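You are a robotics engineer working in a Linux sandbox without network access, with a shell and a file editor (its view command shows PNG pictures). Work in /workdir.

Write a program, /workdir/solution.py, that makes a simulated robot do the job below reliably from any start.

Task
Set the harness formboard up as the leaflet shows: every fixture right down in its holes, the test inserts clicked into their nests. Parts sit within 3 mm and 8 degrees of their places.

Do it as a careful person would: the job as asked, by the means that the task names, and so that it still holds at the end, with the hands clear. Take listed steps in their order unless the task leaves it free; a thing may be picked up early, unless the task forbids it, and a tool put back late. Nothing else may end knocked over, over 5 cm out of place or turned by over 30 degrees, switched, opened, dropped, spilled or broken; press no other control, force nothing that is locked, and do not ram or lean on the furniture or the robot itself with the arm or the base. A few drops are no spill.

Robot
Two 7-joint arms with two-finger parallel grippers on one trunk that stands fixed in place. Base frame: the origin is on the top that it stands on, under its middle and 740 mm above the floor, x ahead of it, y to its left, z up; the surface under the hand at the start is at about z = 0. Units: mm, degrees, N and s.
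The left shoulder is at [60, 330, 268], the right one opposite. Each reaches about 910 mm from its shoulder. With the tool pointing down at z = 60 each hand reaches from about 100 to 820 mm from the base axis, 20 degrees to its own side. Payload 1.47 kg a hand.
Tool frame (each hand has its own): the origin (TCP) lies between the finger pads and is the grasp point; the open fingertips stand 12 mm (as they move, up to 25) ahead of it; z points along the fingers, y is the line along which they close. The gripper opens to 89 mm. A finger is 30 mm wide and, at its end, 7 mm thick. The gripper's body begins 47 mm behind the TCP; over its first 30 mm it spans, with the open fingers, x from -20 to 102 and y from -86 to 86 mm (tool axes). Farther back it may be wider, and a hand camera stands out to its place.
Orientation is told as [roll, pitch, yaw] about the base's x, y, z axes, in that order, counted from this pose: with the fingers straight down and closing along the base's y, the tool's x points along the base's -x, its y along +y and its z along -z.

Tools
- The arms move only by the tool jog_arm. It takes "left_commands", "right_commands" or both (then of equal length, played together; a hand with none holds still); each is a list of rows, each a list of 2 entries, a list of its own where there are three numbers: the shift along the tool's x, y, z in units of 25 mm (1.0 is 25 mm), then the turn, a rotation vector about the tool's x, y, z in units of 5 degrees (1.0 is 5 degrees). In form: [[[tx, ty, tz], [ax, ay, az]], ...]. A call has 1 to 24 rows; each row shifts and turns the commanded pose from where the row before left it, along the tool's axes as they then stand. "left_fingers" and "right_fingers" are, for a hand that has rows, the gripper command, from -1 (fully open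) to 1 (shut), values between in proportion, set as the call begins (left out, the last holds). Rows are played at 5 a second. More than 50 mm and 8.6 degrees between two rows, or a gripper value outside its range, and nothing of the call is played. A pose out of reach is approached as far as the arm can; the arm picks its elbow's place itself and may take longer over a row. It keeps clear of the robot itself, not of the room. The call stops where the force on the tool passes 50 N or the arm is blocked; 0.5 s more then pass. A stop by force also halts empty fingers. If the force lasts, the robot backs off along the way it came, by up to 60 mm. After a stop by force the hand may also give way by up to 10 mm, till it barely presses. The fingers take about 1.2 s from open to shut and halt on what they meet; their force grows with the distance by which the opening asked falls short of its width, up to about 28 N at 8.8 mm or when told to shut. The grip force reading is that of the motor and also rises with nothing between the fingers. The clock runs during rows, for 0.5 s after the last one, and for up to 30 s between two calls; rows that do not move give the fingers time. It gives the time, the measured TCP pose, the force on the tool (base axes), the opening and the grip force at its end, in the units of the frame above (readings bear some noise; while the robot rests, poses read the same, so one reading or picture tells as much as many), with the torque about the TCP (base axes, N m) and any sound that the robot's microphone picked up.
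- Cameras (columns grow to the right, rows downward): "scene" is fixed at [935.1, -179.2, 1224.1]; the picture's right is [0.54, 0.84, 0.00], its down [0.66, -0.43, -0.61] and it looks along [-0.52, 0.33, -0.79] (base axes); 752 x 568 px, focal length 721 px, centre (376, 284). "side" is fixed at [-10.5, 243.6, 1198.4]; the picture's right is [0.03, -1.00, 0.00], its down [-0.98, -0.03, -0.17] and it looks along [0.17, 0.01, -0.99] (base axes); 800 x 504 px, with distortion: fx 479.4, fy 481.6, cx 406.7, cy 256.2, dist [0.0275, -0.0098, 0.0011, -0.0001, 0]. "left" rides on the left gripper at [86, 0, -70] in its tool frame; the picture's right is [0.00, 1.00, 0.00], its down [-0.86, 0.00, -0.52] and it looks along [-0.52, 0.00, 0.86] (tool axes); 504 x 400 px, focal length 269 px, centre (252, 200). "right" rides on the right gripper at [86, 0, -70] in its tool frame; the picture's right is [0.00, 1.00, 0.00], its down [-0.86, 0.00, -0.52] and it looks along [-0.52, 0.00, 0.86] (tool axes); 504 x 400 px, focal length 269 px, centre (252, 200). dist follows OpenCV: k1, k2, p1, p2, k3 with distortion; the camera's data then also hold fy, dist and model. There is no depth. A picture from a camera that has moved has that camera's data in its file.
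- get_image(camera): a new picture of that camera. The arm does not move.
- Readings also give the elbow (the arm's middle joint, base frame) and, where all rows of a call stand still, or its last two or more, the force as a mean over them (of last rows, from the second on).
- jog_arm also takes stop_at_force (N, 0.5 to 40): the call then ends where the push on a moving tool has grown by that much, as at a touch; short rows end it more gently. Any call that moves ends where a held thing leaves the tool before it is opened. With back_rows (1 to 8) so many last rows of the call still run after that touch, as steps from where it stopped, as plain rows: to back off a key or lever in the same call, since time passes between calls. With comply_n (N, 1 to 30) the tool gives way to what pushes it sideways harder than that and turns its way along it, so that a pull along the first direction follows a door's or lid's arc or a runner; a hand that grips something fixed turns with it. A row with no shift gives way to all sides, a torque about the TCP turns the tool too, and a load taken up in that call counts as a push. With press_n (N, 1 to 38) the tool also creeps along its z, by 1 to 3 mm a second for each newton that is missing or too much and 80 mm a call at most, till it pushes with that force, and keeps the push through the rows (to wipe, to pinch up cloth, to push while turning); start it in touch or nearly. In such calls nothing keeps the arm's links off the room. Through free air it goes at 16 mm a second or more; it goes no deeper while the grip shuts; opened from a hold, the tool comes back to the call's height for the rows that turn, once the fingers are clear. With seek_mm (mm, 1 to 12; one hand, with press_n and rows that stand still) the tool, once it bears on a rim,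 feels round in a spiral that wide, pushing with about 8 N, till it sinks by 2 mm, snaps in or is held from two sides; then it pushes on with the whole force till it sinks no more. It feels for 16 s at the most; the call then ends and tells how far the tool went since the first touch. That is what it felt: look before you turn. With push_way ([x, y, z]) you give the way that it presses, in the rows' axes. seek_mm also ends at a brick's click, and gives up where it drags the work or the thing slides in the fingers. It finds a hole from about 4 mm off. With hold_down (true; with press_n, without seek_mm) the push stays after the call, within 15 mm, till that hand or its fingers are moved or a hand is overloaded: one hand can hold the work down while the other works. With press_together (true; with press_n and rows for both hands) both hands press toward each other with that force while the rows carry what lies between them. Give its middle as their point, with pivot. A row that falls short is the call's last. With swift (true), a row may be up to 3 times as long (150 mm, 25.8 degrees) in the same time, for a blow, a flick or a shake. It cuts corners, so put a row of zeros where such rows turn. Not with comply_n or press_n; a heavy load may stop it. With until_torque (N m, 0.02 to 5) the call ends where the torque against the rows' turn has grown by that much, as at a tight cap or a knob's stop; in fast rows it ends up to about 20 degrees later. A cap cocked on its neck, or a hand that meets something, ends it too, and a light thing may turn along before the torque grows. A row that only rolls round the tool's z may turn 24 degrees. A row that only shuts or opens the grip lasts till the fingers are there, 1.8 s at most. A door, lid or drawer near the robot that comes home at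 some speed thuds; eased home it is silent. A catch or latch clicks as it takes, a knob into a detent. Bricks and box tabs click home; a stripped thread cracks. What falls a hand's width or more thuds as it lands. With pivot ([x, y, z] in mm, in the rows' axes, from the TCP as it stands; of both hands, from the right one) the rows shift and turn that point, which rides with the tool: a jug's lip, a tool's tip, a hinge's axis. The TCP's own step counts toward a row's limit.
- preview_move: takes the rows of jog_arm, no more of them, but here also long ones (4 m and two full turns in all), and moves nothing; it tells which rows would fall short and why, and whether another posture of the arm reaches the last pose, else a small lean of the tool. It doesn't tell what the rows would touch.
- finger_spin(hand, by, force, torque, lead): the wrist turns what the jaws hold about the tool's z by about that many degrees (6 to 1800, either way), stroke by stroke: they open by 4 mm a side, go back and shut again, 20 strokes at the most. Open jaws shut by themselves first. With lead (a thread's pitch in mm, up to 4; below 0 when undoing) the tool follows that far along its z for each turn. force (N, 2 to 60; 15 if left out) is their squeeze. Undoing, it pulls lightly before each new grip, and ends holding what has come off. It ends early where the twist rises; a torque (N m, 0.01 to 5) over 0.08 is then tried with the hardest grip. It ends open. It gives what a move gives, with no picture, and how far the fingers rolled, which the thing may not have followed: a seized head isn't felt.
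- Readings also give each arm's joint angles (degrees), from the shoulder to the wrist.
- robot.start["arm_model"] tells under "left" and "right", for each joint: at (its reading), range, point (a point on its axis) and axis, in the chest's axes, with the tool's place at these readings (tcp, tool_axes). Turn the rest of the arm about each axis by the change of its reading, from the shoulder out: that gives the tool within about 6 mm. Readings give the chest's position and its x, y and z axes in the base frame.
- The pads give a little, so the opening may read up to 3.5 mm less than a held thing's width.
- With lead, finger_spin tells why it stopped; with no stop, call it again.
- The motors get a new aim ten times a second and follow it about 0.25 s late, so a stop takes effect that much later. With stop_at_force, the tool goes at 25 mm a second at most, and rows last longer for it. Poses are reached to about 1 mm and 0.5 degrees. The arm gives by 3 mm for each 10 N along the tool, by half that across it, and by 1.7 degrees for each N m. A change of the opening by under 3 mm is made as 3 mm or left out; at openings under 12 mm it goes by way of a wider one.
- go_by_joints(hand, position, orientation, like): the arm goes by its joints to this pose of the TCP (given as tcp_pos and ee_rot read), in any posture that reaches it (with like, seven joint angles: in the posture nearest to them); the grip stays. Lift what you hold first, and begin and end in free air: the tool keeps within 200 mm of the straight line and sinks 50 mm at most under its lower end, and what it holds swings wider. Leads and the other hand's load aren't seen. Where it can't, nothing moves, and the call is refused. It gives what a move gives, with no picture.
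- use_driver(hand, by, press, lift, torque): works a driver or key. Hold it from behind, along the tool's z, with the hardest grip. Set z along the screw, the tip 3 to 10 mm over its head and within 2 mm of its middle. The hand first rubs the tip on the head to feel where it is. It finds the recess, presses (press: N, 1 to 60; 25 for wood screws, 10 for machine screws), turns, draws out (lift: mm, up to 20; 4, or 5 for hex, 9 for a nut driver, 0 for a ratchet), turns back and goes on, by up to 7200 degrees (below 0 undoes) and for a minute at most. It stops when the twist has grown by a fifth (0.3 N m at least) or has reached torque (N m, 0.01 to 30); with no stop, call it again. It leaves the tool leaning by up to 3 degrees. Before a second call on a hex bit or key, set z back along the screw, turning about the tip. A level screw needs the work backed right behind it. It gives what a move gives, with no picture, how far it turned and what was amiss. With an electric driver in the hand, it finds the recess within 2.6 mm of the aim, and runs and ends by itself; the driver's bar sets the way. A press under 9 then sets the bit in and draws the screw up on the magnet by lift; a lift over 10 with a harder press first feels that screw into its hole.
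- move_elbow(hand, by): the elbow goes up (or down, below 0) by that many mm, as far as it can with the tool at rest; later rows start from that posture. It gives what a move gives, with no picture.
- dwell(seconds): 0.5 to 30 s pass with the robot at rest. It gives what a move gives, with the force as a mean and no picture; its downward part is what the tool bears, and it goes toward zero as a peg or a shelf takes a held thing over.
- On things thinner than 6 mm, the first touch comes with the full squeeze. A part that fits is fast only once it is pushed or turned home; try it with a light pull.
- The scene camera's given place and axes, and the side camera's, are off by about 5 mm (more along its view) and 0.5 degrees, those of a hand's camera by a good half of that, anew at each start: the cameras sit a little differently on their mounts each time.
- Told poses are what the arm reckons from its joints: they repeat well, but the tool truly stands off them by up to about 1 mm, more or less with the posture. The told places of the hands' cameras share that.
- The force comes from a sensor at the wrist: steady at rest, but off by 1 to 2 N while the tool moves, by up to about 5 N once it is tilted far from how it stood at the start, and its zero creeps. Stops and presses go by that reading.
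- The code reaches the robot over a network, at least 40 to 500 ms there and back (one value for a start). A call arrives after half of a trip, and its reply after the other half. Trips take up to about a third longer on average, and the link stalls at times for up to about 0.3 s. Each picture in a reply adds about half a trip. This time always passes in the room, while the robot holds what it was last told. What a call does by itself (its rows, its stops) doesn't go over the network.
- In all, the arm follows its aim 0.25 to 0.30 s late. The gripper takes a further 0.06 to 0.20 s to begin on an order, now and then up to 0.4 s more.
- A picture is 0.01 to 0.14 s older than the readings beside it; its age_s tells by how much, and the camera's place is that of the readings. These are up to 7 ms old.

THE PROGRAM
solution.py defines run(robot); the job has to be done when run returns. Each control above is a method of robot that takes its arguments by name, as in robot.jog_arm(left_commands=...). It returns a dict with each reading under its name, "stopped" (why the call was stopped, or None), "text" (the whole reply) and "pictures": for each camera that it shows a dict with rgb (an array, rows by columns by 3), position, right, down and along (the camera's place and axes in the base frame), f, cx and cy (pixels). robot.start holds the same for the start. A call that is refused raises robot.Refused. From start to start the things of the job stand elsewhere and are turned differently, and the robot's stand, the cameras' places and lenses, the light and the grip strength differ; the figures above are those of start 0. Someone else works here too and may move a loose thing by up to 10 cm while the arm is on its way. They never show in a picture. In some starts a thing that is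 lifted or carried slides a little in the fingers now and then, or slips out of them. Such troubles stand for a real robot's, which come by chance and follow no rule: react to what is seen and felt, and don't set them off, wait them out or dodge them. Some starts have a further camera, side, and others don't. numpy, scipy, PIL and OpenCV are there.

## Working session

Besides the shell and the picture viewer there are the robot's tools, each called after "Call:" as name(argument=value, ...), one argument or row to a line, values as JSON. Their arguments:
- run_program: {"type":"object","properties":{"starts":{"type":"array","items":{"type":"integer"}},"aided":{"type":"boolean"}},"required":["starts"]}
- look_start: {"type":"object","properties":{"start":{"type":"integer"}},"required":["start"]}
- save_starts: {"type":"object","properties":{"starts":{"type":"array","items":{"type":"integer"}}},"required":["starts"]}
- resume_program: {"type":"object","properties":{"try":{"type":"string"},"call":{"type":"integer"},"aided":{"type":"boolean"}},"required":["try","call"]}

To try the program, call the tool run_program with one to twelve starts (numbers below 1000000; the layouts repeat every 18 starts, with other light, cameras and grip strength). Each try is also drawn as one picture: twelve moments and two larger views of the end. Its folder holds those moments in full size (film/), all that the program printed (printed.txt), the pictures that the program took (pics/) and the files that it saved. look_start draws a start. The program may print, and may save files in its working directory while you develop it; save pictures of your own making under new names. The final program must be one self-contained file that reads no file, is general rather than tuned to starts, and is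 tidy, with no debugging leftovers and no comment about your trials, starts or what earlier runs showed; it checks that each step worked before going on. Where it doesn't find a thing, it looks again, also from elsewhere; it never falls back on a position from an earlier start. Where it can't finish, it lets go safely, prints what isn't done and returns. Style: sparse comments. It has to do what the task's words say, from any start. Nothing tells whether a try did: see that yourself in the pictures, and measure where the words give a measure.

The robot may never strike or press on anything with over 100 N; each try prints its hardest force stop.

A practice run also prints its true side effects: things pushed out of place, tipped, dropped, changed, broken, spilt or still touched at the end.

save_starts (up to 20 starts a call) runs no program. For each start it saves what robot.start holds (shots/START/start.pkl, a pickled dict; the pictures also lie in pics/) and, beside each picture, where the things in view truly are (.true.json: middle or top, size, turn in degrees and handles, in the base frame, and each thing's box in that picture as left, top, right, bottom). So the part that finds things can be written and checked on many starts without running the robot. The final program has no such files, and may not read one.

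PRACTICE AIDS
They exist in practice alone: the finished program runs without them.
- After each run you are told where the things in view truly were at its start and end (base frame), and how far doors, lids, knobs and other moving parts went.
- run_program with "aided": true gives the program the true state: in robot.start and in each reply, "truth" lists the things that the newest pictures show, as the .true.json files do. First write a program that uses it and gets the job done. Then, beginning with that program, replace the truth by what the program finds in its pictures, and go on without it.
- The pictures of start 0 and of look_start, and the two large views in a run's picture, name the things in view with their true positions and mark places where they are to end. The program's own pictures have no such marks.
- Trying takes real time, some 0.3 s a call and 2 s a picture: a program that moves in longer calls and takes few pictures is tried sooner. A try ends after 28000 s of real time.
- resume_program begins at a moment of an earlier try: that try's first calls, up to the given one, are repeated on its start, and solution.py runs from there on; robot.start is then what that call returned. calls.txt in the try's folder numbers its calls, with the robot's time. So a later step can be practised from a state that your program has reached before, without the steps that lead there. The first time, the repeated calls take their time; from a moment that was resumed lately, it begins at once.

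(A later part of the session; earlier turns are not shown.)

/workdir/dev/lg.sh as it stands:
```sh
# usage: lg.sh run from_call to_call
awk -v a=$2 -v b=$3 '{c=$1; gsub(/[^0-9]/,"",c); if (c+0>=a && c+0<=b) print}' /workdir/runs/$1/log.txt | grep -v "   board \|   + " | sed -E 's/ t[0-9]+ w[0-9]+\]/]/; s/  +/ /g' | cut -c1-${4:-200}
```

Call:
run_program(
  starts=[69,70,71,72,73,74,81],
  aided=false,
)

```text
start 69: the program ran to its end; ended at 1358 s after 786 calls; force stops 0; side effects: none; picture: runs/033_start69/film.png
truly, at the start (base frame, mm): orange routing fork middle [120.0, 637.0, 32.0], turned 149.0 degrees; orange routing fork middle [351.0, 559.0, 32.0], turned -56.0 degrees; blue routing fork middle [115.0, 775.0, 32.0], turned -12.0 degrees; blue routing fork middle [477.0, 775.0, 32.0], turned 130.0 degrees; blue routing fork middle [180.0, 558.0, 32.0], turned -1.0 degrees; blue routing fork middle [464.0, 823.0, 32.0], turned 105.0 degrees; corner post middle [563.0, 516.0, 29.0], turned 147.0 degrees; corner sleeve middle [422.0, -52.0, 29.0], turned 149.0 degrees; corner post middle [514.0, 509.0, 29.0], turned -51.0 degrees; corner sleeve middle [219.0, -193.0, 13.0], turned 68.0 degrees; red connector nest middle [411.0, 32.0, 15.0], turned 178.0 degrees; green connector nest middle [240.0, -25.0, 20.0], turned -90.0 degrees; yellow connector nest middle [295.0, -25.0, 20.0], turned -90.0 degrees; test insert middle [439.0, -145.0, 27.0], turned -32.0 degrees; test insert middle [347.0, -30.0, 27.0], turned 92.0 degrees; test insert middle [324.0, -91.0, 27.0], turned 156.0 degrees
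truly, at the end (base frame, mm): orange routing fork middle [325.0, 360.0, 48.0], turned 90.0 degrees; orange routing fork middle [325.0, 425.0, 48.0], turned -90.0 degrees; blue routing fork middle [360.0, 265.0, 48.0], turned -51.0 degrees; blue routing fork middle [250.0, 160.0, 48.0], turned -90.0 degrees; blue routing fork middle [289.0, 265.0, 48.0], turned -128.0 degrees; blue routing fork middle [400.0, 160.0, 48.0], turned -90.0 degrees; corner post middle [271.0, 208.0, 45.0], turned 4.0 degrees; corner sleeve middle [272.0, 208.0, 51.0], turned 48.0 degrees; corner post middle [379.0, 208.0, 45.0], turned 127.0 degrees; corner sleeve middle [380.0, 208.0, 51.0], turned 24.0 degrees; red connector nest middle [325.0, 500.0, 32.0], turned 90.0 degrees; green connector nest middle [400.0, 97.0, 32.0], turned -90.0 degrees; yellow connector nest middle [250.0, 97.0, 32.0], turned -90.0 degrees; test insert middle [250.0, 92.0, 52.0], turned 90.0 degrees; test insert middle [325.0, 505.0, 52.0], turned 90.0 degrees; test insert middle [400.0, 92.0, 52.0], turned 90.0 degrees
All parts are seated.

start 70: the program ran to its end; ended at 1607 s after 916 calls; force stops 0; side effects: none; picture: runs/033_start70/film.png
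truly, at the start (base frame, mm): orange routing fork middle [287.0, 356.0, 32.0], turned 72.0 degrees; orange routing fork middle [269.0, 611.0, 32.0], turned -25.0 degrees; blue routing fork middle [474.0, 325.0, 8.0], turned 150.0 degrees; blue routing fork middle [156.0, 195.0, 32.0], turned 3.0 degrees; blue routing fork middle [104.0, 436.0, 32.0], turned 162.0 degrees; blue routing fork middle [450.0, 469.0, 32.0], turned -5.0 degrees; corner post middle [511.0, 438.0, 29.0], turned 158.0 degrees; corner sleeve middle [349.0, -160.0, 13.0], turned 103.0 degrees; corner post middle [361.0, 625.0, 29.0], turned -135.0 degrees; corner sleeve middle [502.0, -310.0, 13.0], turned -64.0 degrees; red connector nest middle [350.0, -225.0, 20.0], turned -90.0 degrees; green connector nest middle [240.0, -225.0, 20.0], turned -90.0 degrees; yellow connector nest middle [295.0, -225.0, 20.0], turned -90.0 degrees; test insert middle [385.0, -310.0, 27.0], turned -48.0 degrees; test insert middle [258.0, -399.0, 11.0], turned -65.0 degrees; test insert middle [308.0, -305.0, 27.0], turned 98.0 degrees
truly, at the end (base frame, mm): orange routing fork middle [325.0, 225.0, 48.0], turned 90.0 degrees; orange routing fork middle [325.0, 160.0, 48.0], turned 90.0 degrees; blue routing fork middle [361.0, 65.0, 48.0], turned 128.0 degrees; blue routing fork middle [400.0, -40.0, 48.0], turned -90.0 degrees; blue routing fork middle [250.0, -40.0, 48.0], turned -89.0 degrees; blue routing fork middle [290.0, 65.0, 48.0], turned 52.0 degrees; corner post middle [379.0, 9.0, 45.0], turned 116.0 degrees; corner sleeve middle [272.0, 9.0, 51.0], turned 10.0 degrees; corner post middle [271.0, 8.0, 45.0], turned 139.0 degrees; corner sleeve middle [379.0, 9.0, 51.0], turned -169.0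 degrees; red connector nest middle [324.0, 301.0, 32.0], turned 90.0 degrees; green connector nest middle [400.0, -102.0, 32.0], turned -90.0 degrees; yellow connector nest middle [250.0, -103.0, 32.0], turned -91.0 degrees; test insert middle [400.0, -107.0, 52.0], turned 90.0 degrees; test insert middle [324.0, 306.0, 52.0], turned 90.0 degrees; test insert middle [250.0, -108.0, 52.0], turned 89.0 degrees
All parts are seated.

start 71: the program ran to its end; ended at 2032 s after 1154 calls; force stops 0; side effects: none; picture: runs/033_start71/film.png
truly, at the start (base frame, mm): orange routing fork middle [527.0, 321.0, 32.0], turned -176.0 degrees; orange routing fork middle [426.0, 567.0, 32.0], turned -116.0 degrees; blue routing fork middle [148.0, 155.0, 32.0], turned 103.0 degrees; blue routing fork middle [340.0, 361.0, 32.0], turned -40.0 degrees; blue routing fork middle [349.0, 570.0, 32.0], turned -151.0 degrees; blue routing fork middle [80.0, 435.0, 32.0], turned -127.0 degrees; corner post middle [498.0, 409.0, 29.0], turned 63.0 degrees; corner sleeve middle [214.0, -407.0, 13.0], turned 83.0 degrees; corner post middle [562.0, 473.0, 29.0], turned -87.0 degrees; corner sleeve middle [463.0, -310.0, 13.0], turned -88.0 degrees; red connector nest middle [350.0, -225.0, 20.0], turned -90.0 degrees; green connector nest middle [148.0, -167.0, 16.0], turned 17.0 degrees; yellow connector nest middle [288.0, -164.0, 16.0], turned -180.0 degrees; test insert middle [364.0, -284.0, 27.0], turned -82.0 degrees; test insert middle [252.0, -260.0, 27.0], turned -67.0 degrees; test insert middle [303.0, -292.0, 31.0], turned -91.0 degrees
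truly, at the end (base frame, mm): orange routing fork middle [325.0, 160.0, 48.0], turned -90.0 degrees; orange routing fork middle [325.0, 225.0, 48.0], turned 90.0 degrees; blue routing fork middle [289.0, 65.0, 48.0], turned 52.0 degrees; blue routing fork middle [250.0, -40.0, 48.0], turned 90.0 degrees; blue routing fork middle [360.0, 65.0, 48.0], turned 129.0 degrees; blue routing fork middle [400.0, -40.0, 48.0], turned 90.0 degrees; corner post middle [379.0, 8.0, 45.0], turned -31.0 degrees; corner sleeve middle [379.0, 8.0, 51.0], turned -10.0 degrees; corner post middle [271.0, 9.0, 45.0], turned -123.0 degrees; corner sleeve middle [270.0, 9.0, 51.0], turned 84.0 degrees; red connector nest middle [324.0, 300.0, 32.0], turned 90.0 degrees; green connector nest middle [400.0, -103.0, 32.0], turned -90.0 degrees; yellow connector nest middle [250.0, -103.0, 32.0], turned -90.0 degrees; test insert middle [400.0, -108.0, 52.0], turned 90.0 degrees; test insert middle [324.0, 305.0, 52.0], turned -90.0 degrees; test insert middle [250.0, -108.0, 52.0], turned 90.0 degrees
All parts are seated.

start 72: the program ran to its end; ended at 1576 s after 827 calls; force stops 0; side effects: none; picture: runs/033_start72/film.png
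truly, at the start (base frame, mm): orange routing fork middle [16.0, 569.0, 32.0], turned 115.0 degrees; orange routing fork middle [513.0, 687.0, 32.0], turned 14.0 degrees; blue routing fork middle [344.0, 742.0, 32.0], turned 178.0 degrees; blue routing fork middle [522.0, 528.0, 32.0], turned 164.0 degrees; blue routing fork middle [112.0, 655.0, 32.0], turned -179.0 degrees; blue routing fork middle [230.0, 788.0, 32.0], turned -168.0 degrees; corner post middle [367.0, 510.0, 29.0], turned 129.0 degrees; corner sleeve middle [431.0, -59.0, 13.0], turned 53.0 degrees; corner post middle [132.0, 768.0, 29.0], turned 127.0 degrees; corner sleeve middle [253.0, -152.0, 29.0], turned -58.0 degrees; red connector nest middle [300.0, -75.0, 20.0], turned -90.0 degrees; green connector nest middle [132.0, -127.0, 15.0], turned 86.0 degrees; yellow connector nest middle [245.0, -75.0, 20.0], turned -90.0 degrees; test insert middle [345.0, -227.0, 11.0], turned 78.0 degrees; test insert middle [143.0, -229.0, 11.0], turned -178.0 degrees; test insert middle [213.0, -249.0, 11.0], turned -123.0 degrees
truly, at the end (base frame, mm): orange routing fork middle [275.0, 310.0, 48.0], turned 91.0 degrees; orange routing fork middle [275.0, 375.0, 48.0], turned 90.0 degrees; blue routing fork middle [200.0, 110.0, 48.0], turned -90.0 degrees; blue routing fork middle [310.0, 215.0, 48.0], turned -51.0 degrees; blue routing fork middle [350.0, 110.0, 48.0], turned -90.0 degrees; blue routing fork middle [240.0, 215.0, 48.0], turned 53.0 degrees; corner post middle [221.0, 158.0, 45.0], turned -175.0 degrees; corner sleeve middle [221.0, 159.0, 51.0], turned -31.0 degrees; corner post middle [329.0, 159.0, 45.0], turned -23.0 degrees; corner sleeve middle [329.0, 159.0, 51.0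], turned -141.0 degrees; red connector nest middle [275.0, 450.0, 32.0], turned 90.0 degrees; green connector nest middle [350.0, 47.0, 32.0], turned -89.0 degrees; yellow connector nest middle [200.0, 47.0, 32.0], turned -91.0 degrees; test insert middle [200.0, 42.0, 52.0], turned 88.0 degrees; test insert middle [350.0, 42.0, 52.0], turned 91.0 degrees; test insert middle [275.0, 455.0, 52.0], turned 91.0 degrees
All parts are seated.

start 73: the program ran to its end; ended at 1716 s after 1014 calls; force stops 0; side effects: none; picture: runs/033_start73/film.png
truly, at the start (base frame, mm): orange routing fork middle [207.0, 594.0, 32.0], turned 85.0 degrees; orange routing fork middle [124.0, 399.0, 32.0], turned 123.0 degrees; blue routing fork middle [49.0, 418.0, 32.0], turned -94.0 degrees; blue routing fork middle [379.0, 361.0, 8.0], turned -179.0 degrees; blue routing fork middle [95.0, 207.0, 32.0], turned 63.0 degrees; blue routing fork middle [569.0, 463.0, 32.0], turned -136.0 degrees; corner post middle [163.0, 547.0, 9.0], turned 88.0 degrees; corner sleeve middle [317.0, -367.0, 13.0], turned -105.0 degrees; corner post middle [400.0, 591.0, 29.0], turned 88.0 degrees; corner sleeve middle [459.0, -159.0, 13.0], turned 97.0 degrees; red connector nest middle [350.0, -225.0, 20.0], turned -90.0 degrees; green connector nest middle [24.0, -133.0, 16.0], turned -84.0 degrees; yellow connector nest middle [255.0, -166.0, 15.0], turned -179.0 degrees; test insert middle [391.0, -311.0, 27.0], turned 62.0 degrees; test insert middle [188.0, -294.0, 11.0], turned 98.0 degrees; test insert middle [258.0, -296.0, 27.0], turned 38.0 degrees
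truly, at the end (base frame, mm): orange routing fork middle [325.0, 160.0, 48.0], turned 90.0 degrees; orange routing fork middle [325.0, 225.0, 48.0], turned 90.0 degrees; blue routing fork middle [250.0, -40.0, 48.0], turned 90.0 degrees; blue routing fork middle [289.0, 65.0, 48.0], turned 52.0 degrees; blue routing fork middle [400.0, -40.0, 48.0], turned -89.0 degrees; blue routing fork middle [360.0, 65.0, 48.0], turned 128.0 degrees; corner post middle [271.0, 8.0, 45.0], turned -28.0 degrees; corner sleeve middle [378.0, 8.0, 51.0], turned -59.0 degrees; corner post middle [379.0, 9.0, 45.0], turned -15.0 degrees; corner sleeve middle [272.0, 9.0, 51.0], turned 3.0 degrees; red connector nest middle [325.0, 300.0, 32.0], turned 90.0 degrees; green connector nest middle [400.0, -103.0, 32.0], turned -90.0 degrees; yellow connector nest middle [250.0, -103.0, 32.0], turned -90.0 degrees; test insert middle [250.0, -108.0, 52.0], turned 90.0 degrees; test insert middle [400.0, -108.0, 52.0], turned 89.0 degrees; test insert middle [325.0, 305.0, 52.0], turned -90.0 degrees
All parts are seated.

start 74: the program ran to its end; ended at 1725 s after 900 calls; force stops 0; side effects: none; picture: runs/033_start74/film.png
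truly, at the start (base frame, mm): orange routing fork middle [190.0, 359.0, 32.0], turned 83.0 degrees; orange routing fork middle [406.0, 566.0, 32.0], turned -65.0 degrees; blue routing fork middle [569.0, 438.0, 32.0], turned 26.0 degrees; blue routing fork middle [459.0, 424.0, 32.0], turned -45.0 degrees; blue routing fork middle [397.0, 620.0, 32.0], turned 82.0 degrees; blue routing fork middle [151.0, 459.0, 32.0], turned 174.0 degrees; corner post middle [268.0, 356.0, 21.0], turned -67.0 degrees; corner sleeve middle [350.0, -402.0, 13.0], turned -95.0 degrees; corner post middle [418.0, 368.0, 29.0], turned -76.0 degrees; corner sleeve middle [472.0, -183.0, 13.0], turned 87.0 degrees; red connector nest middle [350.0, -225.0, 20.0], turned -90.0 degrees; green connector nest middle [187.0, -284.0, 15.0], turned -107.0 degrees; yellow connector nest middle [295.0, -225.0, 20.0], turned -90.0 degrees; test insert middle [408.0, -390.0, 11.0], turned -84.0 degrees; test insert middle [258.0, -392.0, 11.0], turned 9.0 degrees; test insert middle [333.0, -300.0, 27.0], turned -83.0 degrees
truly, at the end (base frame, mm): orange routing fork middle [325.0, 225.0, 48.0], turned -91.0 degrees; orange routing fork middle [325.0, 160.0, 48.0], turned 90.0 degrees; blue routing fork middle [250.0, -40.0, 48.0], turned 90.0 degrees; blue routing fork middle [400.0, -40.0, 48.0], turned -90.0 degrees; blue routing fork middle [290.0, 66.0, 48.0], turned -128.0 degrees; blue routing fork middle [361.0, 65.0, 48.0], turned 128.0 degrees; corner post middle [272.0, 9.0, 45.0], turned -15.0 degrees; corner sleeve middle [272.0, 9.0, 51.0], turned -4.0 degrees; corner post middle [379.0, 8.0, 45.0], turned -164.0 degrees; corner sleeve middle [379.0, 8.0, 51.0], turned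 49.0 degrees; red connector nest middle [324.0, 300.0, 32.0], turned 90.0 degrees; green connector nest middle [400.0, -103.0, 32.0], turned -90.0 degrees; yellow connector nest middle [250.0, -103.0, 32.0], turned -90.0 degrees; test insert middle [400.0, -108.0, 52.0], turned 90.0 degrees; test insert middle [250.0, -108.0, 52.0], turned 90.0 degrees; test insert middle [324.0, 305.0, 52.0], turned -90.0 degrees
All parts are seated.

start 81: the program ran to its end; ended at 1442 s after 835 calls; force stops 0; side effects: none; picture: runs/033_start81/film.png
truly, at the start (base frame, mm): orange routing fork middle [344.0, 330.0, 32.0], turned -148.0 degrees; orange routing fork middle [508.0, 163.0, 32.0], turned -100.0 degrees; blue routing fork middle [453.0, 149.0, 32.0], turned -160.0 degrees; blue routing fork middle [127.0, -110.0, 32.0], turned 143.0 degrees; blue routing fork middle [74.0, 140.0, 32.0], turned 65.0 degrees; blue routing fork middle [129.0, 76.0, 32.0], turned 14.0 degrees; corner post middle [616.0, 74.0, 29.0], turned 116.0 degrees; corner sleeve middle [188.0, -599.0, 13.0], turned -111.0 degrees; corner post middle [452.0, 90.0, 29.0], turned 32.0 degrees; corner sleeve middle [157.0, -468.0, 13.0], turned 98.0 degrees; red connector nest middle [462.0, -582.0, 15.0], turned 65.0 degrees; green connector nest middle [240.0, -525.0, 20.0], turned -90.0 degrees; yellow connector nest middle [295.0, -525.0, 20.0], turned -90.0 degrees; test insert middle [363.0, -688.0, 14.0], turned -30.0 degrees; test insert middle [239.0, -690.0, 11.0], turned 138.0 degrees; test insert middle [280.0, -602.0, 27.0], turned 32.0 degrees
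truly, at the end (base frame, mm): orange routing fork middle [325.0, -139.0, 48.0], turned 90.0 degrees; orange routing fork middle [325.0, -75.0, 48.0], turned 90.0 degrees; blue routing fork middle [289.0, -235.0, 48.0], turned -129.0 degrees; blue routing fork middle [250.0, -340.0, 48.0], turned -90.0 degrees; blue routing fork middle [400.0, -340.0, 48.0], turned -90.0 degrees; blue routing fork middle [360.0, -235.0, 48.0], turned -51.0 degrees; corner post middle [380.0, -291.0, 45.0], turned 98.0 degrees; corner sleeve middle [380.0, -291.0, 51.0], turned -66.0 degrees; corner post middle [271.0, -292.0, 45.0], turned -72.0 degrees; corner sleeve middle [272.0, -292.0, 51.0], turned -158.0 degrees; red connector nest middle [325.0, 0.0, 32.0], turned 90.0 degrees; green connector nest middle [400.0, -403.0, 32.0], turned -90.0 degrees; yellow connector nest middle [250.0, -403.0, 32.0], turned -90.0 degrees; test insert middle [250.0, -408.0, 52.0], turned -89.0 degrees; test insert middle [400.0, -408.0, 52.0], turned 90.0 degrees; test insert middle [325.0, 5.0, 52.0], turned 90.0 degrees
All parts are seated.
```

```bash
cd /workdir; sh dev/lg.sh 033_start71 320 640 170
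```

```text
[c324 p60] pick insert right 28 6.0 tilt 45 seen [ 0.85 -0.03 0.14] 0.3 0.93 0.97 
[c330 p60] grasp True [-0.3 -0.08 -0.2 ] 0.0
[c331 p60] TROUBLE the insert was not gripped
[c340 p62] inspect insert [ 363. -284.07 27.44] -> [ 340.6 -305.73 40.86] 0.09 2
[c352 p66] inspect insert [ 302.3 -292.91 28.58] -> [ 302.98 -292.08 31.78] 0.81 2
[c352 p66] mouth [0.5, None, None, None]
[c352 p66] plan insert [ 302.9 -292.01 31.18] [-0. -0. 1.] slot 5 cost 0.8
[c361 p67] pick insert left 22 6.0 tilt 0 seen [-0.83 -0.6 0.27] 0.2 0.61 0.31 
[c365 p67] grasp True [ 0.1 -0.01 -0.56] 22.1
[c372 p68] load 1 [ 0.18 -0.62 0.55] [-0.55 0.24 -0.05] 0.71
[c377 p68] lower [ 0.58 -0.14 12.69] True height 2.29 rise 2.0 [ 1. -0.4 -0.5]
[c377 p68] in [-0.56 -0.15 2.29] 0.26
[c383 p69] sits insert 1 [0.2 0.14 1.98] 0.48 0.66
[c386 p70] sits insert 2 [-0.96 0.13 0.73] 1.36 0.58
[c395 p71] press 8 1.17 [ 0.72 -0.75 1.07] [-0.1 1.9 7.4]
[c396 p71] press 11 1.17 [ 0.82 -0.85 0.97] [-0.6 3. 10.9]
[c397 p71] press 14 1.17 [ 0.82 -0.95 0.77] [-0.6 4. 14.4]
[c398 p71] * jog_arm stopped: None heard: snap
[c398 p71] press 17 1.17 [ 0.42 -0.35 -0.03] [-1.9 3.2 16. ]
[c401 p71] plan insert [ 250.37 -259.25 27.38] [-1. -0. 0.] slot 3 cost 3.2
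[c406 p72] pick insert left 28 6.0 tilt 45 seen [ 0.01 -0.64 0.34] 0.3 0.7 0.98 
[c410 p72] grasp True [-0.24 -0.32 0.19] 28.1
[c417 p73] load 1 [-2.94 -0.28 4.98] [-0.07 2.53 -0.09] 0.62
[c428 p74] load 2 [-2.13 -0.53 2.74] [-0.16 -0.1 0.01] 0.71
[c434 p75] load 1 [0.14 0.26 3.3 ] [ 0.32 11.88 -0.32] 0.62
[c446 p76] load 2 [ 0.46 0.57 -0.48] [-0.03 0.61 0.15] 0.72
[c448 p76] lower [-0.22 -0.29 12.53] False height 10.73 rise 2.0 [-0.1 1.5 0.8]
[c449 p76] seek [0.08 2.61 0.63]
[c451 p77] load 1 [0.12 0.07 0.44] [-0.52 -0.15 0.48] 0.77
[c463 p78] load 2 [ 1.65 0.35 -0.38] [-0.35 2.84 0.32] 0.66
[c463 p78] in [-0.23 1.45 0.01] 2.09
[c469 p79] sits insert 1 [-0.1 0.21 -0.69] 4.52 0.69
[c473 p80] sits insert 2 [-0.02 -0.28 -0.69] 1.76 0.53
[c482 p81] press 8 1.55 [ 1.52 -0.48 1.55] [-0.5 -0.4 6.3]
[c483 p81] press 11 1.55 [ 1.62 -0.58 1.45] [-2.4 -0.1 11.1]
[c484 p81] press 14 1.55 [ 1.42 -0.58 1.45] [-1.3 0.2 12.5]
[c485 p81] press 17 1.55 [ 1.52 -0.58 1.35] [-3.5 0.4 17.2]
[c486 p81] press 20 1.55 [ 1.62 -0.48 1.35] [-3.6 -1.4 19.4]
[c487 p81] press 23 1.55 [ 1.52 -0.58 1.25] [-4.6 0.4 23.8]
[c488 p81] press 26 1.55 [ 1.42 -0.78 1.15] [-3.5 0.6 27.1]
[c489 p81] * jog_arm stopped: None heard: snap
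[c489 p81] press 29 1.55 [ 0.72 -0.78 0.05] [-3.4 0.6 27.2]
[c492 p81] plan insert [223.95 329.26 14.15] [-0. -1. 0.] slot 4 cost inf
[c492 p81] make room blue fork [339.66 361.25 31.52]
[c492 p81] station [ 520. -424.62 31.8 ] [0. 0. 1.] 1.82
[c503 p82] pick blue fork right 16 6.0 tilt 15 seen [-0.42 0.42 0.06] 0.3 0.74 0.94 
[c508 p82] grasp True [-0.08 -0.15 0.48] 15.8
[c516 p83] load 1 [-0.46 0.14 0.12] [-0.41 -0.13 0.04] 0.72
[c518 p83] down [ 0.73 0.24 -0.35] [ 0.3 -0.1 -0.2]
[c528 p85] inspect blue fork [ 520.79 -424.39 31.47] -> [ 521.1 -424.34 31.94] 0.74 2
[c528 p85] plan insert [223.95 329.26 14.15] [-0. -1. 0.] slot 4 cost inf
[c528 p85] TROUBLE no way was found to move the insert
[c537 p87] inspect insert [223.95 329.26 14.15] -> [219.97 325.41 15.33] 0.61 2
[c547 p88] mouth [0.38, None, 0.11, None]
[c562 p93] inspect insert [225.27 -70.82 33.2 ] -> [220.02 -60.74 15.28] 0.39 3
[c570 p95] mouth [None, None, 0.05, None]
[c579 p98] inspect insert [336.18 259.65 48.75] -> [322.96 269.66 63.35] 0.43 3
[c579 p98] mouth [0.25, None, None, 0.09]
[c624 p110] inspect insert [ 408.13 -233.23 28.74] -> [ 407.99 -232.89 29.11] 0.82 3
[c628 p111] mouth [0.25, None, 0.05, 0.06]
[c628 p111] plan insert [ 408.08 -232.52 27.63] [-1. 0. -0.] slot 4 cost 3.3
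[c639 p112] pick insert right 28 6.0 tilt 45 seen [0.77 0.12 0.25] 0.1 0.9 0.98 
```

Call:
run_program(
  starts=[75,76,77,78,79,80],
  aided=false,
)

```text
start 75: the program ran to its end; ended at 1609 s after 850 calls; force stops 0; side effects: none; picture: runs/034_start75/film.png
truly, at the start (base frame, mm): orange routing fork middle [462.0, 713.0, 32.0], turned -71.0 degrees; orange routing fork middle [163.0, 734.0, 8.0], turned 145.0 degrees; blue routing fork middle [472.0, 564.0, 32.0], turned -179.0 degrees; blue routing fork middle [126.0, 580.0, 32.0], turned 161.0 degrees; blue routing fork middle [108.0, 760.0, 32.0], turned 78.0 degrees; blue routing fork middle [569.0, 622.0, 32.0], turned -132.0 degrees; corner post middle [368.0, 823.0, 29.0], turned 33.0 degrees; corner sleeve middle [403.0, -29.0, 29.0], turned 97.0 degrees; corner post middle [343.0, 556.0, 29.0], turned -31.0 degrees; corner sleeve middle [345.0, -200.0, 13.0], turned -68.0 degrees; red connector nest middle [350.0, -25.0, 20.0], turned -90.0 degrees; green connector nest middle [240.0, -25.0, 20.0], turned -90.0 degrees; yellow connector nest middle [295.0, -25.0, 20.0], turned -90.0 degrees; test insert middle [420.0, -191.0, 11.0], turned 162.0 degrees; test insert middle [255.0, -93.0, 27.0], turned 113.0 degrees; test insert middle [367.0, -102.0, 27.0], turned -95.0 degrees
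truly, at the end (base frame, mm): orange routing fork middle [325.0, 361.0, 48.0], turned -90.0 degrees; orange routing fork middle [325.0, 425.0, 48.0], turned 89.0 degrees; blue routing fork middle [360.0, 265.0, 48.0], turned 128.0 degrees; blue routing fork middle [290.0, 265.0, 48.0], turned 52.0 degrees; blue routing fork middle [250.0, 160.0, 48.0], turned 90.0 degrees; blue routing fork middle [400.0, 160.0, 48.0], turned 90.0 degrees; corner post middle [378.0, 208.0, 45.0], turned -44.0 degrees; corner sleeve middle [272.0, 209.0, 51.0], turned -38.0 degrees; corner post middle [271.0, 209.0, 45.0], turned -152.0 degrees; corner sleeve middle [379.0, 208.0, 51.0], turned -129.0 degrees; red connector nest middle [325.0, 500.0, 32.0], turned 90.0 degrees; green connector nest middle [400.0, 97.0, 32.0], turned -90.0 degrees; yellow connector nest middle [250.0, 97.0, 32.0], turned -90.0 degrees; test insert middle [400.0, 92.0, 52.0], turned -91.0 degrees; test insert middle [250.0, 92.0, 52.0], turned 90.0 degrees; test insert middle [325.0, 505.0, 52.0], turned 90.0 degrees
All parts are seated.

start 76: the program ran to its end; ended at 1579 s after 832 calls; force stops 0; side effects: none; picture: runs/034_start76/film.png
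truly, at the start (base frame, mm): orange routing fork middle [113.0, 165.0, 8.0], turned 179.0 degrees; orange routing fork middle [452.0, 198.0, 32.0], turned -175.0 degrees; blue routing fork middle [121.0, -166.0, 32.0], turned -100.0 degrees; blue routing fork middle [66.0, 224.0, 32.0], turned -141.0 degrees; blue routing fork middle [305.0, 252.0, 32.0], turned -78.0 degrees; blue routing fork middle [32.0, -127.0, 32.0], turned -159.0 degrees; corner post middle [514.0, 169.0, 29.0], turned 172.0 degrees; corner sleeve middle [378.0, -675.0, 29.0], turned 88.0 degrees; corner post middle [366.0, 17.0, 29.0], turned -100.0 degrees; corner sleeve middle [97.0, -646.0, 13.0], turned 55.0 degrees; red connector nest middle [300.0, -575.0, 20.0], turned -90.0 degrees; green connector nest middle [57.0, -480.0, 16.0], turned 91.0 degrees; yellow connector nest middle [245.0, -575.0, 20.0], turned -90.0 degrees; test insert middle [266.0, -691.0, 27.0], turned -71.0 degrees; test insert middle [126.0, -692.0, 11.0], turned -5.0 degrees; test insert middle [258.0, -632.0, 27.0], turned -81.0 degrees
truly, at the end (base frame, mm): orange routing fork middle [275.0, -190.0, 48.0], turned -90.0 degrees; orange routing fork middle [275.0, -125.0, 48.0], turned -90.0 degrees; blue routing fork middle [240.0, -285.0, 48.0], turned -128.0 degrees; blue routing fork middle [200.0, -390.0, 48.0], turned -90.0 degrees; blue routing fork middle [350.0, -390.0, 48.0], turned 90.0 degrees; blue routing fork middle [311.0, -285.0, 48.0], turned -54.0 degrees; corner post middle [221.0, -342.0, 45.0], turned -163.0 degrees; corner sleeve middle [330.0, -342.0, 51.0], turned -29.0 degrees; corner post middle [329.0, -342.0, 45.0], turned 100.0 degrees; corner sleeve middle [221.0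, -341.0, 51.0], turned 144.0 degrees; red connector nest middle [275.0, -50.0, 32.0], turned 90.0 degrees; green connector nest middle [350.0, -453.0, 32.0], turned -90.0 degrees; yellow connector nest middle [200.0, -453.0, 32.0], turned -90.0 degrees; test insert middle [200.0, -458.0, 52.0], turned -90.0 degrees; test insert middle [350.0, -458.0, 52.0], turned 89.0 degrees; test insert middle [275.0, -45.0, 52.0], turned 90.0 degrees
All parts are seated.

start 77: the program ran to its end; ended at 1496 s after 870 calls; force stops 0; side effects: none; picture: runs/034_start77/film.png
truly, at the start (base frame, mm): orange routing fork middle [442.0, -101.0, 32.0], turned 72.0 degrees; orange routing fork middle [22.0, -180.0, 32.0], turned 94.0 degrees; blue routing fork middle [264.0, 282.0, 32.0], turned -27.0 degrees; blue routing fork middle [203.0, 254.0, 32.0], turned 21.0 degrees; blue routing fork middle [49.0, -77.0, 32.0], turned -9.0 degrees; blue routing fork middle [56.0, 213.0, 32.0], turned 78.0 degrees; corner post middle [403.0, 195.0, 29.0], turned 166.0 degrees; corner sleeve middle [193.0, -732.0, 13.0], turned -1.0 degrees; corner post middle [60.0, 108.0, 29.0], turned -168.0 degrees; corner sleeve middle [376.0, -743.0, 13.0], turned -111.0 degrees; red connector nest middle [300.0, -575.0, 20.0], turned -90.0 degrees; green connector nest middle [190.0, -575.0, 20.0], turned -90.0 degrees; yellow connector nest middle [245.0, -575.0, 20.0], turned -90.0 degrees; test insert middle [267.0, -727.0, 11.0], turned -144.0 degrees; test insert middle [107.0, -589.0, 11.0], turned 93.0 degrees; test insert middle [236.0, -640.0, 27.0], turned -138.0 degrees
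truly, at the end (base frame, mm): orange routing fork middle [275.0, -125.0, 48.0], turned 90.0 degrees; orange routing fork middle [275.0, -190.0, 48.0], turned 90.0 degrees; blue routing fork middle [310.0, -285.0, 48.0], turned -52.0 degrees; blue routing fork middle [350.0, -390.0, 48.0], turned 90.0 degrees; blue routing fork middle [239.0, -285.0, 48.0], turned 52.0 degrees; blue routing fork middle [200.0, -390.0, 48.0], turned -90.0 degrees; corner post middle [221.0, -342.0, 45.0], turned 165.0 degrees; corner sleeve middle [221.0, -342.0, 51.0], turned -65.0 degrees; corner post middle [330.0, -342.0, 45.0], turned 166.0 degrees; corner sleeve middle [330.0, -342.0, 51.0], turned -167.0 degrees; red connector nest middle [275.0, -50.0, 32.0], turned 90.0 degrees; green connector nest middle [350.0, -453.0, 32.0], turned -90.0 degrees; yellow connector nest middle [200.0, -453.0, 32.0], turned -90.0 degrees; test insert middle [200.0, -458.0, 52.0], turned -90.0 degrees; test insert middle [350.0, -458.0, 52.0], turned 90.0 degrees; test insert middle [275.0, -45.0, 52.0], turned 90.0 degrees
Trouble: the right arm can't come down there
All parts are seated.

start 78: the program ran to its end; ended at 1395 s after 801 calls; force stops 0; side effects: none; picture: runs/034_start78/film.png
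truly, at the start (base frame, mm): orange routing fork middle [150.0, 44.0, 32.0], turned -151.0 degrees; orange routing fork middle [147.0, 113.0, 32.0], turned 17.0 degrees; blue routing fork middle [65.0, 156.0, 32.0], turned 173.0 degrees; blue routing fork middle [258.0, 435.0, 32.0], turned -34.0 degrees; blue routing fork middle [524.0, 241.0, 32.0], turned -169.0 degrees; blue routing fork middle [273.0, 394.0, 8.0], turned 90.0 degrees; corner post middle [496.0, 283.0, 9.0], turned 87.0 degrees; corner sleeve middle [478.0, -137.0, 13.0], turned -62.0 degrees; corner post middle [101.0, 214.0, 29.0], turned 16.0 degrees; corner sleeve middle [187.0, -522.0, 13.0], turned -33.0 degrees; red connector nest middle [447.0, -362.0, 17.0], turned -175.0 degrees; green connector nest middle [240.0, -425.0, 20.0], turned -90.0 degrees; yellow connector nest middle [309.0, -369.0, 19.0], turned -24.0 degrees; test insert middle [326.0, -445.0, 27.0], turned -94.0 degrees; test insert middle [240.0, -510.0, 31.0], turned -90.0 degrees; test insert middle [332.0, -506.0, 31.0], turned -120.0 degrees
truly, at the end (base frame, mm): orange routing fork middle [325.0, 26.0, 48.0], turned -90.0 degrees; orange routing fork middle [325.0, -40.0, 48.0], turned 90.0 degrees; blue routing fork middle [400.0, -240.0, 48.0], turned 90.0 degrees; blue routing fork middle [290.0, -135.0, 48.0], turned -128.0 degrees; blue routing fork middle [250.0, -240.0, 48.0], turned -90.0 degrees; blue routing fork middle [361.0, -135.0, 48.0], turned -51.0 degrees; corner post middle [271.0, -191.0, 45.0], turned 75.0 degrees; corner sleeve middle [271.0, -191.0, 51.0], turned -91.0 degrees; corner post middle [379.0, -192.0, 45.0], turned 141.0 degrees; corner sleeve middle [379.0, -191.0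, 51.0], turned 27.0 degrees; red connector nest middle [325.0, 100.0, 32.0], turned 90.0 degrees; green connector nest middle [400.0, -303.0, 32.0], turned -90.0 degrees; yellow connector nest middle [250.0, -303.0, 32.0], turned -90.0 degrees; test insert middle [325.0, 105.0, 52.0], turned -90.0 degrees; test insert middle [250.0, -308.0, 52.0], turned -91.0 degrees; test insert middle [400.0, -308.0, 52.0], turned -90.0 degrees
All parts are seated.

start 79: the program ran to its end; ended at 2051 s after 955 calls; force stops 0; side effects: none; picture: runs/034_start79/film.png
truly, at the start (base frame, mm): orange routing fork middle [432.0, 296.0, 8.0], turned -38.0 degrees; orange routing fork middle [27.0, 141.0, 32.0], turned -119.0 degrees; blue routing fork middle [76.0, -11.0, 32.0], turned 179.0 degrees; blue routing fork middle [100.0, -120.0, 32.0], turned 96.0 degrees; blue routing fork middle [275.0, 466.0, 32.0], turned 60.0 degrees; blue routing fork middle [532.0, 247.0, 32.0], turned -19.0 degrees; corner post middle [46.0, 218.0, 29.0], turned -70.0 degrees; corner sleeve middle [291.0, -446.0, 29.0], turned 27.0 degrees; corner post middle [106.0, 413.0, 29.0], turned -12.0 degrees; corner sleeve middle [149.0, -548.0, 13.0], turned 107.0 degrees; red connector nest middle [300.0, -375.0, 20.0], turned -90.0 degrees; green connector nest middle [190.0, -375.0, 20.0], turned -90.0 degrees; yellow connector nest middle [245.0, -375.0, 20.0], turned -90.0 degrees; test insert middle [397.0, -530.0, 11.0], turned -127.0 degrees; test insert middle [198.0, -445.0, 27.0], turned 47.0 degrees; test insert middle [263.0, -531.0, 11.0], turned 50.0 degrees
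truly, at the end (base frame, mm): orange routing fork middle [275.0, 75.0, 48.0], turned 90.0 degrees; orange routing fork middle [275.0, 10.0, 48.0], turned -90.0 degrees; blue routing fork middle [350.0, -190.0, 48.0], turned 91.0 degrees; blue routing fork middle [239.0, -84.0, 48.0], turned 52.0 degrees; blue routing fork middle [310.0, -84.0, 48.0], turned 128.0 degrees; blue routing fork middle [200.0, -190.0, 48.0], turned 90.0 degrees; corner post middle [221.0, -142.0, 45.0], turned 13.0 degrees; corner sleeve middle [328.0, -142.0, 51.0], turned 146.0 degrees; corner post middle [329.0, -142.0, 45.0], turned -130.0 degrees; corner sleeve middle [221.0, -142.0, 51.0], turned -169.0 degrees; red connector nest middle [275.0, 150.0, 32.0], turned 90.0 degrees; green connector nest middle [350.0, -253.0, 32.0], turned -90.0 degrees; yellow connector nest middle [200.0, -253.0, 32.0], turned -90.0 degrees; test insert middle [275.0, 155.0, 52.0], turned 91.0 degrees; test insert middle [200.0, -258.0, 52.0], turned 90.0 degrees; test insert middle [350.0, -258.0, 52.0], turned 90.0 degrees
Trouble: the blue fork did not come up
All parts are seated.

start 80: the program ran to its end; ended at 1503 s after 887 calls; force stops 0; side effects: none; picture: runs/034_start80/film.png
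truly, at the start (base frame, mm): orange routing fork middle [502.0, 664.0, 32.0], turned -126.0 degrees; orange routing fork middle [513.0, 365.0, 32.0], turned 94.0 degrees; blue routing fork middle [325.0, 717.0, 32.0], turned 27.0 degrees; blue routing fork middle [364.0, 452.0, 32.0], turned -79.0 degrees; blue routing fork middle [148.0, 565.0, 32.0], turned 41.0 degrees; blue routing fork middle [162.0, 396.0, 32.0], turned -107.0 degrees; corner post middle [126.0, 681.0, 29.0], turned -151.0 degrees; corner sleeve middle [478.0, -60.0, 13.0], turned -3.0 degrees; corner post middle [235.0, 465.0, 29.0], turned -22.0 degrees; corner sleeve middle [156.0, -220.0, 13.0], turned -61.0 degrees; red connector nest middle [350.0, -125.0, 20.0], turned -90.0 degrees; green connector nest middle [240.0, -125.0, 20.0], turned -90.0 degrees; yellow connector nest middle [295.0, -125.0, 20.0], turned -90.0 degrees; test insert middle [356.0, -281.0, 11.0], turned 123.0 degrees; test insert middle [183.0, -291.0, 11.0], turned -3.0 degrees; test insert middle [266.0, -293.0, 11.0], turned -140.0 degrees
truly, at the end (base frame, mm): orange routing fork middle [325.0, 325.0, 48.0], turned 90.0 degrees; orange routing fork middle [325.0, 260.0, 48.0], turned 91.0 degrees; blue routing fork middle [250.0, 60.0, 48.0], turned 90.0 degrees; blue routing fork middle [361.0, 165.0, 48.0], turned -52.0 degrees; blue routing fork middle [289.0, 165.0, 48.0], turned -128.0 degrees; blue routing fork middle [400.0, 60.0, 48.0], turned 90.0 degrees; corner post middle [379.0, 108.0, 45.0], turned 103.0 degrees; corner sleeve middle [272.0, 109.0, 51.0], turned -109.0 degrees; corner post middle [271.0, 108.0, 45.0], turned -125.0 degrees; corner sleeve middle [379.0, 109.0, 51.0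], turned 119.0 degrees; red connector nest middle [325.0, 400.0, 32.0], turned 90.0 degrees; green connector nest middle [400.0, -3.0, 32.0], turned -90.0 degrees; yellow connector nest middle [250.0, -3.0, 32.0], turned -90.0 degrees; test insert middle [250.0, -8.0, 52.0], turned -90.0 degrees; test insert middle [400.0, -8.0, 52.0], turned -91.0 degrees; test insert middle [325.0, 405.0, 52.0], turned 90.0 degrees
Trouble: the insert was not gripped
All parts are seated.
```

```bash
cd /workdir && cmp solution.py dev/solution_034.py && echo same && wc -l solution.py && ls runs | tail -15
```

```text
same
2157 solution.py
031_start63
032_start63
033_start69
033_start70
033_start71
033_start72
033_start73
033_start74
033_start81
034_start75
034_start76
034_start77
034_start78
034_start79
034_start80
```

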